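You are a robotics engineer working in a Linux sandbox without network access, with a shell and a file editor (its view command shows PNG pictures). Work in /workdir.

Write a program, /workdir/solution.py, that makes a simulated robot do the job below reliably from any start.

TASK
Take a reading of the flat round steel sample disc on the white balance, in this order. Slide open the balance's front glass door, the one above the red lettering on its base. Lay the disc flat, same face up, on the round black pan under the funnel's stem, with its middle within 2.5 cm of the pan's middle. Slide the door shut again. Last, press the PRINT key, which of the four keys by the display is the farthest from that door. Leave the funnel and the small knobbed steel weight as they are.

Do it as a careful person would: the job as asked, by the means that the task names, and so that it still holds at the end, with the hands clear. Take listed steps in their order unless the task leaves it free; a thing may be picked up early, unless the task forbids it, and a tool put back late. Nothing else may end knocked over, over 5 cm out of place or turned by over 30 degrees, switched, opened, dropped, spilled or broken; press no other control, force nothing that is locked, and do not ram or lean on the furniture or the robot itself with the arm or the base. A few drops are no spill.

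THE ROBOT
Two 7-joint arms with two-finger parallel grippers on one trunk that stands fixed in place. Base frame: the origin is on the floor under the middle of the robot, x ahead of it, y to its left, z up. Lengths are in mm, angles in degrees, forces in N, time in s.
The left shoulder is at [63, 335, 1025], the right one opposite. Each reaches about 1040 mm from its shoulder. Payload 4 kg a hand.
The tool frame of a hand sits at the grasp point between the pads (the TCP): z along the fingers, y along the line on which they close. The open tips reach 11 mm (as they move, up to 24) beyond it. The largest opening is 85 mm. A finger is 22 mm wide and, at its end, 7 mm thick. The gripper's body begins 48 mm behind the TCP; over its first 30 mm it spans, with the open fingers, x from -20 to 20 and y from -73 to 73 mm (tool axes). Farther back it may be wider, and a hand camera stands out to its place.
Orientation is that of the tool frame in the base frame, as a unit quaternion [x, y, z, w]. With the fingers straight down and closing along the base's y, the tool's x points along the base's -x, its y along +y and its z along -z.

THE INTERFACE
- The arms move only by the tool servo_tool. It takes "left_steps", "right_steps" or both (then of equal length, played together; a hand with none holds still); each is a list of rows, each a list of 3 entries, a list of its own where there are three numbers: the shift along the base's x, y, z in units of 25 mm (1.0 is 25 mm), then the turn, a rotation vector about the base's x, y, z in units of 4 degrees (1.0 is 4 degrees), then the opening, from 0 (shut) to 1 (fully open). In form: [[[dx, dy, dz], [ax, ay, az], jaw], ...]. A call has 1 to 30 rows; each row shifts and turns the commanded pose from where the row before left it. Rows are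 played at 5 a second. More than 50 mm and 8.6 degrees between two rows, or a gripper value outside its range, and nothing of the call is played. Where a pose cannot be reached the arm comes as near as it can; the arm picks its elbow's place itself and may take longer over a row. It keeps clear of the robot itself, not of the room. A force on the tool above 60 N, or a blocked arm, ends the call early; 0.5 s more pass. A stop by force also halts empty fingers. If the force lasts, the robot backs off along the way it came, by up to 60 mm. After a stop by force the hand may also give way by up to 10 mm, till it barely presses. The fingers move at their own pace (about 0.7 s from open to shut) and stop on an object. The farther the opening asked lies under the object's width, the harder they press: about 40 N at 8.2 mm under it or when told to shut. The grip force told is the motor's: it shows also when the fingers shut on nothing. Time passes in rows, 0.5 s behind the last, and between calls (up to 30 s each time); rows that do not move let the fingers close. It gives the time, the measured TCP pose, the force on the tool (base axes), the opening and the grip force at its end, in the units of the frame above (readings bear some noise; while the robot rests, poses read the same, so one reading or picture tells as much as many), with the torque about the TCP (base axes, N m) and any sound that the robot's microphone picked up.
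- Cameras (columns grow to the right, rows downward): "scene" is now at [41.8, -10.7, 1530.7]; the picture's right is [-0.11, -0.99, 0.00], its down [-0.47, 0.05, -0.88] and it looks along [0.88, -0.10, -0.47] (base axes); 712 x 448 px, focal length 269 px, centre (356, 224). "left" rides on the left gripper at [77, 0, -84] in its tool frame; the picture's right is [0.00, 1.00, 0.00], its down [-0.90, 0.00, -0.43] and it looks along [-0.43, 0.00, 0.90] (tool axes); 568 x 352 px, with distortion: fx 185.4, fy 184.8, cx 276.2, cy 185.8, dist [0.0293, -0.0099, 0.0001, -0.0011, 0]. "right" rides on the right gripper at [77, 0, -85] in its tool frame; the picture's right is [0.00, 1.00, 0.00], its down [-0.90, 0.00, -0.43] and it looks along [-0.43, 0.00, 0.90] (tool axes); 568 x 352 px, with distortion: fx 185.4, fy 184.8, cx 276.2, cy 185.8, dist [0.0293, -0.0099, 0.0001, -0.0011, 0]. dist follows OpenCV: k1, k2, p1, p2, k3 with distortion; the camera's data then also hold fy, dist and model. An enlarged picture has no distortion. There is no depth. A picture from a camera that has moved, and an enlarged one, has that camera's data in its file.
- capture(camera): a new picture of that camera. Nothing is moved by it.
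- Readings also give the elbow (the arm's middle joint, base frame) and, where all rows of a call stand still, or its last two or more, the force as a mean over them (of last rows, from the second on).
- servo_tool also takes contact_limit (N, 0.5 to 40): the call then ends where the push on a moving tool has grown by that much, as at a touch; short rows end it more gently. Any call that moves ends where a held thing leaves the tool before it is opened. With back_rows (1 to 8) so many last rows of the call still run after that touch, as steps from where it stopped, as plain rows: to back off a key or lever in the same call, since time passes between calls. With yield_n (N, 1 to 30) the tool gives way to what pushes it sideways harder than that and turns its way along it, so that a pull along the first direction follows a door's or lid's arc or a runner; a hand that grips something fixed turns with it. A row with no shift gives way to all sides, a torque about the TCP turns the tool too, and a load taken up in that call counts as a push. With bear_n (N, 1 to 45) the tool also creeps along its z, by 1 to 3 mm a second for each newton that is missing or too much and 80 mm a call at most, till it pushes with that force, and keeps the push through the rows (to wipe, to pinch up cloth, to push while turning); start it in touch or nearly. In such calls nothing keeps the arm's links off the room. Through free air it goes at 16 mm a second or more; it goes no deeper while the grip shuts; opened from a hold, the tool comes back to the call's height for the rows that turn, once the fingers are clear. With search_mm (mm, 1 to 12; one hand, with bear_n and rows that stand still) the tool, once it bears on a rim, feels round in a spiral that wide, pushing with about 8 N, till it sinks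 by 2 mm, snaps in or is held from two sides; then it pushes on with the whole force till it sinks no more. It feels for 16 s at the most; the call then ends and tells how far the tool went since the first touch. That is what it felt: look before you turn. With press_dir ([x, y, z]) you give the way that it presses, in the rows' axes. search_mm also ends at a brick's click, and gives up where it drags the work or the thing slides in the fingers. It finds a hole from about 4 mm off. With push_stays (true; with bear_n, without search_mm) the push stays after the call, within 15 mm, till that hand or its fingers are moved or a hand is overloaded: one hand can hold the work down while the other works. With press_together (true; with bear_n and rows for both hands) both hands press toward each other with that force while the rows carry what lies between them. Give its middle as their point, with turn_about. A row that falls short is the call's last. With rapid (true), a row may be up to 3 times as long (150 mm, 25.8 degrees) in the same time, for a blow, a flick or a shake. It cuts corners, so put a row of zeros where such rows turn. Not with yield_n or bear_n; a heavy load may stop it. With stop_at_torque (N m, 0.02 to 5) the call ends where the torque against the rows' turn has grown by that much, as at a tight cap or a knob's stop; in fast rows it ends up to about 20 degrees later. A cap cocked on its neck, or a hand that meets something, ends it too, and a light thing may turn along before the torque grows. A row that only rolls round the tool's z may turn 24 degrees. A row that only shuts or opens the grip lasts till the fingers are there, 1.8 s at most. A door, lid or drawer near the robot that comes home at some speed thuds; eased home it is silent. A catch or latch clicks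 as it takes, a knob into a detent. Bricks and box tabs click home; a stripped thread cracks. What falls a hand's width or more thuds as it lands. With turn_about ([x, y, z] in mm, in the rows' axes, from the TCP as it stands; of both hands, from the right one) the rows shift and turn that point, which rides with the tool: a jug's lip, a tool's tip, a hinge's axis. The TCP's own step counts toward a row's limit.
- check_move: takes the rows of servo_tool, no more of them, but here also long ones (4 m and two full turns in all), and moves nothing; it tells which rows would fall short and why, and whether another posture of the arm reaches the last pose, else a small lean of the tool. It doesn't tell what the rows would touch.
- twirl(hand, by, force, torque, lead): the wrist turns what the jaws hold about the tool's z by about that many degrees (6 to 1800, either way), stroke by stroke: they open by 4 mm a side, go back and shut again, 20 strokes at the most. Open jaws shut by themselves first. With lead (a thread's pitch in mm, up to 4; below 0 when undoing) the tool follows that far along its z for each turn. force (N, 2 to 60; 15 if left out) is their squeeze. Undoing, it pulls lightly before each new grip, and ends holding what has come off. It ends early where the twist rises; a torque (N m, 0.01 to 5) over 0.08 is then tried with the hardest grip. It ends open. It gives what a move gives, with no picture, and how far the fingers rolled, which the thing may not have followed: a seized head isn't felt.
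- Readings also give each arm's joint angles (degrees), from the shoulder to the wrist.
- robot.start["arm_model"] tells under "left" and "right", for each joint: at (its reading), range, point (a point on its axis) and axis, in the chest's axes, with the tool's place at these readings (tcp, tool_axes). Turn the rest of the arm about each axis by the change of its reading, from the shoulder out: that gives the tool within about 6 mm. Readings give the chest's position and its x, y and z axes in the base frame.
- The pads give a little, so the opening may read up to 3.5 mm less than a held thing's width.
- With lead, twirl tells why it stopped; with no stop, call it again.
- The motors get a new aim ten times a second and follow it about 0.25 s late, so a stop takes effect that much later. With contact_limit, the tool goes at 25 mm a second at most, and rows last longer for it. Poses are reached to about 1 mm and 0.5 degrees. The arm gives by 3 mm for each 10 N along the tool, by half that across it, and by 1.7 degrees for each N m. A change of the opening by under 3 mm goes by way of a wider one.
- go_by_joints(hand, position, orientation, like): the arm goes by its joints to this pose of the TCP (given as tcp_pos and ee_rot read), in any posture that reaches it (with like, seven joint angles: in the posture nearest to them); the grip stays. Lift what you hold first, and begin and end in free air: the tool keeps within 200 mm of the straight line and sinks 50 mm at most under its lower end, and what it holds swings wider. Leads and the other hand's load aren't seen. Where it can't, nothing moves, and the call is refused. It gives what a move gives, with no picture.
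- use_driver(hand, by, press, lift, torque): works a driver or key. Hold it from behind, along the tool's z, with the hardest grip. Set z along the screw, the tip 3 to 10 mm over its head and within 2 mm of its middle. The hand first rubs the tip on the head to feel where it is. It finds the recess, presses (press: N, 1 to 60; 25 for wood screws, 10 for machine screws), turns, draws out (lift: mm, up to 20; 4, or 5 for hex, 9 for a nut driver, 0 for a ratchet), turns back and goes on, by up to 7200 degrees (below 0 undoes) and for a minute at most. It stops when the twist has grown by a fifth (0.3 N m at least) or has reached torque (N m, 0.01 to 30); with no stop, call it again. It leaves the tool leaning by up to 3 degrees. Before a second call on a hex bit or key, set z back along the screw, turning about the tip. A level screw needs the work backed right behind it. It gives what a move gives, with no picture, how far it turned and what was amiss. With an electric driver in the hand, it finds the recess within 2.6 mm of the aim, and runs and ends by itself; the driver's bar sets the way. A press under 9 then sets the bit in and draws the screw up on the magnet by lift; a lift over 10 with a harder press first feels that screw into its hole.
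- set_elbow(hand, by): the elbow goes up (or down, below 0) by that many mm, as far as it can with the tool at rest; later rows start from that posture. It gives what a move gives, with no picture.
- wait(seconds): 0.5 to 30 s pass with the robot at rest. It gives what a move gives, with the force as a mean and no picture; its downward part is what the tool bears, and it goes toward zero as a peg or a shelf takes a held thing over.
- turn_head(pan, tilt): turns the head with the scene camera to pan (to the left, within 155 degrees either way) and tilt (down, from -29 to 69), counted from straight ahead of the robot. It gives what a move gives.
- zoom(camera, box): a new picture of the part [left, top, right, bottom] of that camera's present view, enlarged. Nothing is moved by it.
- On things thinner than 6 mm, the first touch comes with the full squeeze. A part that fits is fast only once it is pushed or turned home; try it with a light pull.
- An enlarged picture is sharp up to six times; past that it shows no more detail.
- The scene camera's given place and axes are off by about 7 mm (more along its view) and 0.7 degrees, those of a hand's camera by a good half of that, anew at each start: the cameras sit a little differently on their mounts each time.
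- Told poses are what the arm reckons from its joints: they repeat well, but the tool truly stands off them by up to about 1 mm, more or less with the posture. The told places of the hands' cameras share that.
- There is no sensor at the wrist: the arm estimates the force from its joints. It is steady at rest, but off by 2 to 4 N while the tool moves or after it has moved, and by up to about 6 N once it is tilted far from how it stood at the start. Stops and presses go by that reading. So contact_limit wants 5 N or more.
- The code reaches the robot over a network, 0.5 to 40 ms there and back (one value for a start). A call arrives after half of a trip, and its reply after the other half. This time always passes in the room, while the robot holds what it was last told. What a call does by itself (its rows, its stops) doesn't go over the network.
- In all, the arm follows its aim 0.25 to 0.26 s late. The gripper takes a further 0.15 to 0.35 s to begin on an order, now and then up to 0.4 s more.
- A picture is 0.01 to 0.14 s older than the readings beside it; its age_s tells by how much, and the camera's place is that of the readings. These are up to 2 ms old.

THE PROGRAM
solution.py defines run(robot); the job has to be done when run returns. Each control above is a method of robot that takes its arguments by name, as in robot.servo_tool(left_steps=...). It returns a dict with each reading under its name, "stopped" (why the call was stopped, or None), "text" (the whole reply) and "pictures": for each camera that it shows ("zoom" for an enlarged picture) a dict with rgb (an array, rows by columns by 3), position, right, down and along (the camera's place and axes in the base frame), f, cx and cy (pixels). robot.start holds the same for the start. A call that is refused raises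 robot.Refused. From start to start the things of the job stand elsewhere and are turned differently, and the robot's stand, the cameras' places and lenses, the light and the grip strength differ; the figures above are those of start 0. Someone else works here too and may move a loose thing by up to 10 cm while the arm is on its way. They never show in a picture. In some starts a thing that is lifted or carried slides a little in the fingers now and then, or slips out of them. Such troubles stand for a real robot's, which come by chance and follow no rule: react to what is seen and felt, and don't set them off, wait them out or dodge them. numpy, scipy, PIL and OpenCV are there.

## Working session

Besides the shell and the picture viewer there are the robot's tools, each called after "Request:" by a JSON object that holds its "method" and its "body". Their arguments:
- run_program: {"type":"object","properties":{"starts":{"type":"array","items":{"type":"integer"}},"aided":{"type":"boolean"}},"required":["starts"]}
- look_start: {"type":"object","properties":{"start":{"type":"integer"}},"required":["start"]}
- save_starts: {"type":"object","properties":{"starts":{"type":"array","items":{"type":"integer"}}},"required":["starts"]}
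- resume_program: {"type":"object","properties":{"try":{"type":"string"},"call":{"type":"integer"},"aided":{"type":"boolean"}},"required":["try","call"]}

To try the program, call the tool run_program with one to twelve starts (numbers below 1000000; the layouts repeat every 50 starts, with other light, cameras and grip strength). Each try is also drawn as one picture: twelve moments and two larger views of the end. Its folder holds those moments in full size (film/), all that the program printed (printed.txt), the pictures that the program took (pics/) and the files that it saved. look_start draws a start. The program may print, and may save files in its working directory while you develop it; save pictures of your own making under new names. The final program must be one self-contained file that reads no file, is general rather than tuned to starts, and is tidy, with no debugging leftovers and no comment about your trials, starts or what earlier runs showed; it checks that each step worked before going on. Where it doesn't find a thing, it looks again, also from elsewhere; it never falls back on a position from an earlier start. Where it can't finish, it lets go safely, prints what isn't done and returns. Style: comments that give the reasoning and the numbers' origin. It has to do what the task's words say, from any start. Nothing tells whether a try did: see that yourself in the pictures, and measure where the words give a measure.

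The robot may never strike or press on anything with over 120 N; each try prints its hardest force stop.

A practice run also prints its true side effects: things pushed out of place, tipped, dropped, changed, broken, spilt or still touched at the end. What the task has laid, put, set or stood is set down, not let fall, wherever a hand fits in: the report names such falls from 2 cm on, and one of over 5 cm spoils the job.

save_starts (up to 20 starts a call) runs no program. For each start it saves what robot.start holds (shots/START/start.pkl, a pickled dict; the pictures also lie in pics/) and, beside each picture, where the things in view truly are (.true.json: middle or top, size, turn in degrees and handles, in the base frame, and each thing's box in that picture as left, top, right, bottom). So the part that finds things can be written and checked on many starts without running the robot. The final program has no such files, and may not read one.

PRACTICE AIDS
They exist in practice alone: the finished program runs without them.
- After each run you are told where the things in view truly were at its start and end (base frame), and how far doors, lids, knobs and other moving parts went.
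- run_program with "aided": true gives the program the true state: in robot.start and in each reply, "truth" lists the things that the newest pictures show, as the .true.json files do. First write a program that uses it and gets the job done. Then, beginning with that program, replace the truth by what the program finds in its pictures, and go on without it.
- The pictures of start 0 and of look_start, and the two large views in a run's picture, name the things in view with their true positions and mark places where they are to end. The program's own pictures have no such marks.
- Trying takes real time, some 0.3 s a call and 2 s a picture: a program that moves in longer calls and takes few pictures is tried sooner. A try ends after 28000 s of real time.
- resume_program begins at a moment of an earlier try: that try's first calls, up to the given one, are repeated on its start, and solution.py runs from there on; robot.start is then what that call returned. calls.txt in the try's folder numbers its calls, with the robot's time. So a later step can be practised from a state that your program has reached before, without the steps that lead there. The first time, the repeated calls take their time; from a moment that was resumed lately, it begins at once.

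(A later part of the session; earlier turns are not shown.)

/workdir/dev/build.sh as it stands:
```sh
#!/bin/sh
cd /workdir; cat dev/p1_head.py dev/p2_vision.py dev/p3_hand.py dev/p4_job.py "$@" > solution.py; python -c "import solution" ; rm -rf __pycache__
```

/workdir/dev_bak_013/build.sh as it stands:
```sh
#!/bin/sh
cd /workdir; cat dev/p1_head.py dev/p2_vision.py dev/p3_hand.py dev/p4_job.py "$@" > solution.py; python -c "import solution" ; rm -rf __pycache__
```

```bash
cd /workdir; sed -n 300,610p dev/p4_job.py; cat dev/spy.py dev/stand.py dev/slips.py
```

```text
        # Both touches are surer than the pictures were.
        self.bar_y = end
        balance.origin += deeper * inward + farther * way
        hand.move(shifted(hand.pose, -(play - 1) * way))
        self.back_off()

    # ---- the disc

    def leans(self):
        return self.axes[2, 2] < 0.99

    def on_table(self):
        return self.balance.local(self.disc)[2] < SILL_Z / 2

    def grasp_pose(self, disc, heading, pitch):
        return pose_at(disc, disc_seat(pitch), self.balance.yaw + heading, pitch)

    def carry_route(self, grasp, goal):
        """From over `grasp` to over `goal`, round the balance's base and as low as is clear."""
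        start, end = self.balance.local([grasp[:3], goal[:3]])
        corner = shifted(grasp, self.balance.vector([min(0, end[0] - start[0]), 0, 0]))
        for lift in (15, THING_HEIGHT + 20):
            route = [shifted(pose, [0, 0, lift]) for pose in (grasp, corner, goal)]
            if self.clearance(sampled(route, 15, 5)) > min(15, self.clearance([grasp, goal])):
                break
        return route

    def set_down_pose(self, hand, pitch):
        """Where `hand` best lays the disc for a low grasp by the loader: (cost, pose)."""
        options = []
        for x, y in itertools.product((-165, -190, -215), (0, 50, -50)):
            spot = self.balance.point([x, DOORWAY_Y + y, DISC_HEIGHT / 2])
            if hand.holds_disc() or np.linalg.norm(spot - self.disc) > 25:
                low = self.grasp_pose(spot, 0, LOW_PITCH)
                later = self.route_cost(self.loader, [shifted(low, HOVER), low])
                for heading in (0, -30, 30, -60, 60):
                    pose = self.grasp_pose(spot, heading, pitch)
                    now = self.route_cost(hand, [shifted(pose, HOVER), pose])
                    options.append((max(now, later) + abs(y) / 1000, pose))
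        return min(options, key=lambda option: option[0])

    def plan_pick(self):
        """Chooses hand, grasp, carrying route and (if it needs one) a set-down pose.

        Only a low grasp fits through the door. Where the robot's trunk or the
        weight is in the way of that, the disc is first moved, by any grasp, to
        a spot in front of the door.
        """
        doorstep = self.balance.point([-165, DOORWAY_Y, DISC_HEIGHT / 2])
        plans = []
        for hand, pitch in itertools.product((self.right, self.left), (LOW_PITCH, 45, 65, 90)):
            direct = hand is self.loader and pitch == LOW_PITCH
            if direct:
                extra, goal = 0.0, self.grasp_pose(doorstep, 0, pitch)
            else:
                cost, goal = self.set_down_pose(hand, pitch)
                extra = 0.5 + cost / 2 + 0.3 * (hand is not self.loader)
            for heading in range(-120, 121, 15):
                grasp = self.grasp_pose(self.disc, heading, pitch)
                route = self.carry_route(grasp, goal)
                cost = extra + abs(heading) / 400 + self.route_cost(hand, [shifted(grasp, HOVER), grasp, *route])
                plans.append((cost, hand, grasp, route, None if direct else goal))
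        for cost, hand, grasp, route, goal in sorted(plans, key=lambda plan: plan[0])[:25]:
            if cost < 3:
                self.use(hand)
                approach = self.route_to(shifted(grasp, HOVER))
                if approach and hand.can_follow([*approach, grasp, *route]):
                    hand.move(*approach)
                    return grasp, route, goal
        raise Trouble('no grasp reaches the disc')

    def plan_rescue(self):
        """As plan_pick, for a disc in the doorway: straight on and straight back."""
        self.use(self.loader)
        # A leaning disc has room under it, so the middle of the pads' ends can take it.
        seat = tip_edge(2 * DISC_RADIUS, 0) - [0, 0, 3] if self.leans() else disc_seat(LOW_PITCH)
        grasp = pose_at(self.disc, seat, self.balance.yaw, LOW_PITCH)
        self.travel(self.balance.pose([-150, DOORWAY_Y, 150]))
        self.hand.move(shifted(grasp, HOVER))
        back = self.balance.vector([-150 - self.balance.local(self.disc)[0], 0, 15])
        return grasp, [shifted(grasp, [0, 0, 15]), shifted(grasp, back)], None

    def feel_table(self, grasp):
        """Touches the table beside the disc and rises to the grasp's height; returns whether it was there."""
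        hand = self.hand
        # The pads swing forward as they shut, which also brings them lower.
        dip = (tip_edge(2 * DISC_RADIUS, -1) - tip_edge(PICK_OPENING, -1))[2] * np.sin(np.radians(grasp[5]))
        hand.move(shifted(grasp, [0, 0, 8]), step=10)
        lower = hand.touch(shifted(grasp, [0, 0, -1 - dip]), DOWN, slack=4.5)
        if lower is None or abs(lower) > 4.5:
            return False
        self.balance.origin[2] -= lower
        self.disc[2] -= lower
        hand.move(shifted(hand.pose, [0, 0, dip + 1.5]))
        return True

    def pick(self, grasp):
        """From over `grasp`, takes the disc by its rim. Returns False if it is not as planned."""
        hand = self.hand
        self.seat, labels = to_tool(grasp, self.disc), []
        hand.grip(PICK_OPENING)
        # Someone may move the disc, so it is seen again at each stage.
        for height, allowed in ((HOVER[2], 15), (12, 6), (0, 4.5)):
            if height == 0 and self.on_table():
                arrived = self.feel_table(grasp)
            else:
                arrived = not hand.creep(shifted(grasp, [0, 0, height]), step=5, limit=2 * TOUCH)
            seen = arrived and hand.see_disc(self.disc, allowed + 5, self.axes)
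            if not seen or np.linalg.norm(seen.middle - self.disc) > allowed:
                return False
            grasp, self.disc = shifted(grasp, seen.middle - self.disc), seen.middle
            labels.append(seen.label)
        # Only a fall can have turned it over. Glare may hide the label in one view, not in all.
        self.face_up = not self.dropped or max(labels) > 0.4
        hand.grip(0)
        if not hand.holds_disc():
            hand.grip(PICK_OPENING)
        return hand.holds_disc()

    def carry(self, *poses, step=15.0):
        """Moves with the disc; returns whether it is still held."""
        hand = self.hand
        for pose in poses:
            try:
                hand.move(pose, step=step)
            except Trouble:
                if hand.holds_disc():
                    raise
            self.disc = from_tool(hand.pose, self.seat)
            if not hand.holds_disc():
                print('The disc slipped out of the fingers.')
                self.dropped = True
                hand.grip(RELEASE_OPENING)
                return False
        return True

    def lay_down(self, pose, above):
        """Carries the disc to `above` mm over `pose`, lowers it till it bears on something and lets go."""
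        hand = self.hand
        if self.carry(shifted(pose, [0, 0, above]), step=25):
            if hand.creep(shifted(pose, [0, 0, -1]), step=1.5, limit=5):
                hand.play([shifted(hand.pose, [0, 0, 1.5])])
            self.disc = from_tool(hand.pose, self.seat)
            hand.grip(RELEASE_OPENING)

    def put_back(self):
        """Lays the held disc on the table in front of the door."""
        _, pose = self.set_down_pose(self.hand, self.hand.pose[5])
        if self.carry(np.r_[pose[:2], max(self.hand.pose[2], pose[2] + 25), pose[3:]]):
            self.lay_down(pose, above=25)

    def turn_over(self):
        """Stands the held disc on its rim, leaning past upright, and lets it tip onto its other face."""
        hand, balance = self.hand, self.balance
        up = [0, 0, THING_HEIGHT]
        routes = []
        for x, y, heading in itertools.product((-230, -300), range(-400, 101, 100), range(-150, 151, 30)):
            pose = pose_at(balance.point([x, y, DISC_RADIUS]), self.seat, balance.yaw + heading, OVER_PITCH)
            route = [shifted(hand.pose, up), np.r_[pose[:2], pose[2] + up[2], hand.pose[3:]],
                     shifted(pose, up), pose]
            cost = self.route_cost(hand, route) + np.linalg.norm((pose - hand.pose)[:2]) / 1000
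            routes.append((cost, route))
        for cost, route in sorted(routes, key=lambda option: option[0])[:25]:
            if cost < 3 and hand.can_follow(route):
                if self.carry(*route[:3]):
                    self.lay_down(route[3], above=10)
                return hand.move(shifted(hand.pose, [0, 0, 60]), route[1], step=20)
        raise Trouble('there is no room to turn the disc over')

    def put_on_pan(self):
        """Carries the held disc through the doorway and lays it on the pan's front.

        In the pocket itself the block would leave no room for the left finger.
        """
        hand, balance = self.hand, self.balance
        height = PAN_Z + DISC_HEIGHT / 2
        if self.carry(balance.pose([-150, DOORWAY_Y, height + 11], self.seat)):
            # A disc that has slid or tipped in the fingers might catch on the pan's edge.
            seen = hand.see_disc(self.disc, 10)
            if seen and np.linalg.norm(seen.middle - self.disc) < 5:
                self.lay_down(balance.pose([-36, DOORWAY_Y, height], self.seat), above=9)
            else:
                self.put_back()

    def seat_disc(self):
        """Slides the disc into the pocket with the tips of the nearly shut fingers.

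        Their lower edge stays 3.5 mm over the pan, above the strip.
        """
        hand, balance = self.hand, self.balance
        lead = np.sqrt(DISC_RADIUS ** 2 - (PUSH_OPENING / 2) ** 2)      # from the tips to its middle
        edge = tip_edge(PUSH_OPENING, -1)
        x, y, _ = balance.local(self.disc)
        hand.grip(PUSH_OPENING)
        y = np.clip(y, DOORWAY_Y - 6, DOORWAY_Y + 6)
        hand.move(balance.pose([x - lead - 25, y, PAN_Z + 12], edge), step=15)
        hand.move(balance.pose([x - lead - 6, y, PAN_Z + 3.5], edge), step=6)
        hand.creep(balance.pose([POCKET[0] + 1 - lead, POCKET[1] - 1, PAN_Z + 3.5], edge), limit=5)

    def topple(self):
        """Tips a disc that stands against the base outward by its top edge, like a book off a shelf."""
        self.use(self.loader)
        hand, balance = self.hand, self.balance
        # Nearly level, so that the upper edge of the tips stays off the base.
        top = self.disc + DISC_RADIUS * self.axes[:, 0] + balance.vector([-1, 0, 0])
        on_top = pose_at(top, tip_edge(PUSH_OPENING, -1), balance.yaw, 12)
        self.travel(shifted(on_top, balance.vector([-50, 0, 40])))
        hand.grip(PUSH_OPENING)
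        hand.move(shifted(on_top, [0, 0, 12]), step=10)
        pressing = shifted(on_top, 5 * DOWN)        # the arm's give makes that about 5 N
        hand.play(sampled([hand.pose, pressing, shifted(pressing, balance.vector([-50, 0, 0]))], 3, 2),
                  contact_limit=3 * TOUCH)

    def move_disc(self):
        """Picks the disc up and takes it to the pan, or to where it can be picked up better."""
        grasp, route, goal = self.plan_pick() if self.on_table() else self.plan_rescue()
        if not (self.pick(grasp) and self.carry(*route)):
            return
        if goal is not None:
            self.lay_down(goal, above=12)
        elif self.leans():
            self.put_back()
        elif self.face_up:
            self.put_on_pan()
        else:
            self.turn_over()

    def load_disc(self):
        """Looks, then does whatever brings the disc nearer to the pocket, until it is there."""
        for _ in range(16):
            self.find_disc()
            x, y, z = self.balance.local(self.disc)
            if self.leans() and self.on_table():
                self.topple()
            elif z < PAN_Z:
                self.move_disc()
            elif x > -14 and np.hypot(x, y) < 22:       # short of x = -15 it would ride on the strip
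                return
            else:
                self.use(self.loader)
                self.seat_disc()
            self.back_off()
        raise Trouble('the disc did not come to lie in the middle of the pan')

    # ---- the key

    def press_print(self):
        """Presses with the lower edge of the shut fingertips, laid along the panel."""
        balance = self.balance
        slope = np.radians(PANEL_SLOPE)
        down = balance.vector([0, np.sin(slope), -np.cos(slope)])
        # Flatter approaches reach farther; turned to the left they stay off the case.
        poses = [pose_at(balance.point(PRINT_KEY), tip_edge(0, -1), balance.yaw + heading, pitch, PANEL_SLOPE)
                 for heading, pitch in ((0, 60), (0, 50), (3, 42), (6, 35), (10, 28), (14, 22))]
        hand, on_key = min(itertools.product((self.right, self.left), poses),
                           key=lambda option: strain(option[0].side, [shifted(option[1], -50 * down), option[1]]))
        self.use(hand)
        over = shifted(on_key, -45 * down)
        outside = shifted(over, balance.vector([-190, -25, 30]))
        self.travel(outside)
        hand.grip(0)
        hand.move(over, step=20)
        hand.move(shifted(on_key, -7 * down), step=10)
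        clicked = False
        for depth in (4, 8, 12):        # the key goes 1.5 mm; the rest is the arm's give
            hand.play(sampled([hand.pose, shifted(on_key, depth * down)], 1.5, 2), contact_limit=8)
            clicked = 'click' in str(hand.reply.get('heard'))
            if clicked:
                break
        hand.move(over, outside, step=20)
        if not clicked:
            raise Trouble('the PRINT key did not click')

    def recover(self):
        """After a failed step: the hand clear of the balance and the disc not in it."""
        if self.balance is not None:
            self.back_off()
            if self.hand.holds_disc():
                self.put_back()
                self.back_off()


def run(robot):
    job = Job(robot)
    steps = [('find the balance', job.survey),
             ('open the door', lambda: job.slide_door(BAR_Y + DOOR_TRAVEL)),
             ('lay the disc on the pan', job.load_disc),
             ('shut the door', lambda: job.slide_door(BAR_Y)),
             ('press PRINT', job.press_print)]
    failures = 0
    while steps and failures < 3:
        name, step = steps[0]
        try:
            step()
            steps.pop(0)
        except (Trouble, robot.Refused) as trouble:
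            print(f'Could not {name}: {trouble}.')
            failures += 1
            try:
                job.recover()
            except (Trouble, robot.Refused) as second:
                print(f'Could not clear the hand: {second}.')
                break
    print('Not done: ' + ', '.join(name for name, _ in steps) + '.' if steps else 'Done.')


# ---- DEV: logging only (no truth is used for decisions)
import pickle, traceback
class Spy:
    def __init__(s, robot):
        s.r=robot; s.start=robot.start; s.Refused=robot.Refused; s.truth={}; s.log=open('log.txt','w'); s.pics=[]; s.last=robot.start; s.n=0; s.job=None
        s.note(robot.start)
    def note(s,rep):
        for t in rep.get('truth') or []: s.truth[t['name']]=t
    def say(s,*a):
        if a[-1] is not None: print('   ',*a,file=s.log,flush=True)
    def __getattr__(s,name):
        f=getattr(s.r,name)
        def g(**kw):
            rep=f(**kw); s.note(rep); s.n+=1
            st='/'.join([x.name for x in traceback.extract_stack()[-8:-1] if x.name not in('play','run','run0','<module>','g','w','<lambda>','<genexpr>')][-3:])
            if name in('servo_tool','go_by_joints'):
                h=kw.get('hand') or ('left' if 'left_steps' in kw else 'right'); s.last=rep
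                p=rep[h+'_tcp_pos']
                if s.job and s.job.balance: p=s.job.balance.local(p).round(1).tolist()
                print(s.n,rep['clock'],st,h[0],len(kw.get(h+'_steps',[])),p,'F',rep[h+'_force'],'w',rep[h+'_grip_width'],'J',[int(x) for x in rep[h+'_joint angles']],rep.get('heard') or '',(rep['stopped'] or '')[:90],file=s.log,flush=True)
                if rep['stopped'] and 'left the tool' not in rep['stopped'] and 'as much as was asked' not in rep['stopped']: print(rep['clock'],'STOP',st,p,rep['stopped'][:70])
            elif name=='check_move':
                if 'fall short' in rep['text']: print(s.n,'check',st,rep['text'][:200],file=s.log,flush=True)
            elif name in('capture','zoom'):
                p=dict(list(rep['pictures'].values())[0]); p['rgb']=cv2.imencode('.png',p['rgb'])[1]
                h=getattr(s.job,kw['camera'])
                p.update(tag=st,cam=kw['camera'],kind=name,call=s.n,truth={t['name']:t for t in rep.get('truth') or []},pose=h.measured(),mount=h.mount,place=s.job.balance and np.r_[s.job.balance.origin,s.job.balance.yaw])
                s.pics.append(p); d=p['truth'].get('steel sample disc')
                print(s.n,name,st,d and (d['centre'],d['tilt']) or '',file=s.log,flush=True)
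            return rep
        return g
SPY=[]
def watch(owner,name,show):
    f=owner[name] if isinstance(owner,dict) else getattr(owner,name)
    def w(*a,**k):
        r=f(*a,**k); SPY[0].say(name,show(a,r)); return r
    if isinstance(owner,dict): owner[name]=w
    else: setattr(owner,name,w)
R1=lambda v: None if v is None else np.round(v,1).tolist()
watch(globals(),'locate_disc',lambda a,r:r and (R1(r[0]),'off',R1(r[0]-a[1]),'rim',round(float(r[1]),2),'label',round(float(r[2]),2)))
watch(globals(),'fit_views',lambda a,r:(R1(r[0]),R1(r[1]),round(float(r[2]),2)))
watch(Job,'look_over',lambda a,r:(r,[(R1(a[0].balance.local(m)[:2]),round(q)) for m,q in a[0].things]))
watch(Job,'find_disc',lambda a,r:(R1(a[0].balance.local(a[0].disc)),R1(a[0].axes[:,2]*100)))
watch(Job,'slide_door',lambda a,r:R1(a[0].balance.origin))
watch(Job,'pick',lambda a,r:(r,R1(a[0].balance.origin)))
watch(Job,'plan_pick',lambda a,r:(a[0].hand.name,R1(r[0][3:]),'lift',round(r[1][0][2]-r[0][2]),r[2] is not None and (R1(a[0].balance.local(r[2][:3])),R1(r[2][3:]))))
_init=Job.__init__
def init(s,robot): _init(s,robot); robot.job=s
Job.__init__=init
run0=run
def run(robot):
    spy=Spy(robot); SPY[:]=[spy]
    try: run0(spy)
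    except Exception as e: print('EXC',repr(e)[:300]); traceback.print_exc(file=spy.log)
    finally: pickle.dump(spy.pics,open('pics.pkl','wb'))

# ---- DEV harness: first stands the disc against the base, several times
import random
_put=Job.put_on_pan
def put(self):
    hand,balance=self.hand,self.balance
    if not hasattr(self,'n'): self.n=0; self.rnd=random.Random(int(abs(hand.first_pose[0]*1000))+1)
    self.n+=1
    if self.n>3: return _put(self)
    spot=balance.point([-220,-40,4])
    pose=self.grasp_pose(spot,0,25); self.carry(shifted(pose,[0,0,15])); self.lay_down(pose,10); self.back_off(); self.find_disc()
    g=self.grasp_pose(self.disc,0,85); self.travel(shifted(g,HOVER))
    if not self.pick(g): return
    turn=self.rnd.uniform(-14,14); y=self.rnd.uniform(-45,15); x=-119-abs(turn)*0.6-self.rnd.uniform(0,4)
    end=pose_at(balance.point([x,y,25.5]),self.seat,turn,14)
    if not self.carry(shifted(hand.pose,[0,0,60]),shifted(end,[-70,0,40]),shifted(end,[-5,0,6])): return
    hand.creep(end,step=1.5); hand.grip(60); hand.move(shifted(hand.pose,[-50,0,30]))
    self.dropped=True; self.disc=balance.point([-100,-15,100])
    hand.capture(); d=SPY[0].pics[-1]['truth'].get('steel sample disc')
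    print('stood',round(turn),d and (balance.local(d['centre']).round().tolist(),d['tilt']))
Job.put_on_pan=put
_turn=Job.turn_over
def turn(self):
    print('turn'); _turn(self)
Job.turn_over=turn
_top=Job.topple
def top(self):
    print('seen',R1(self.balance.local(self.disc))); _top(self); self.hand.capture(); d=SPY[0].pics[-1]['truth'].get('steel sample disc')
    print('toppled',d and (self.balance.local(d['centre']).round().tolist(),d['tilt']))
Job.topple=top
import re,sys,glob
for d in sorted(sum([glob.glob('runs/'+a+'*') for a in sys.argv[1:]],[])):
    try: L=open(d+'/log.txt').read().splitlines()
    except: continue
    held=None; out=[]
    for i,l in enumerate(L):
        m=re.match(r'(\d+) ([\d.]+) (\S+) ([lr]) (\d+) (\[.*?\]) F .*? w ([\d.]+)',l)
        if not m: continue
        t=float(m[2]); w=float(m[7])
        if 'pick/grip' in m[3] and 45<w<53: held=t; continue
        if held and 'lay_down/grip' in m[3]: out.append('ok %.0fs'%(t-held)); held=None
        elif held and w<45:
            nxt=[re.search(r'\(\[.*\)',x) for x in L[i:] if ' capture ' in x or ' zoom ' in x]
            nxt=[x[0] for x in nxt if x][:1]
            out.append('SLIP +%.1fs at %s -> %s'%(t-held,m[6],nxt)); held=None
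    print(d[5:],'; '.join(out))
    T=[eval(x[0])[0] for x in (re.search(r'\(\[.*\)',l) for l in L[:next((i for i,l in enumerate(L) if 'pick (True' in l),len(L))] if ' capture ' in l or ' zoom ' in l) if x]
    if T and max(abs(a-b) for a,b in zip(T[0],T[-1]))>2: print('   MOVED',T[0],T[-1])
```

```bash
cd /workdir; sh dev/build.sh dev/spy.py; ls runs | tail -15
```

```text
015_start18
015_start36
015_start38
016_start103
016_start104
016_start108
016_start109
016_start111
016_start112
016_start113
016_start114
016_start115
016_start119
016_start120
016_start129
```

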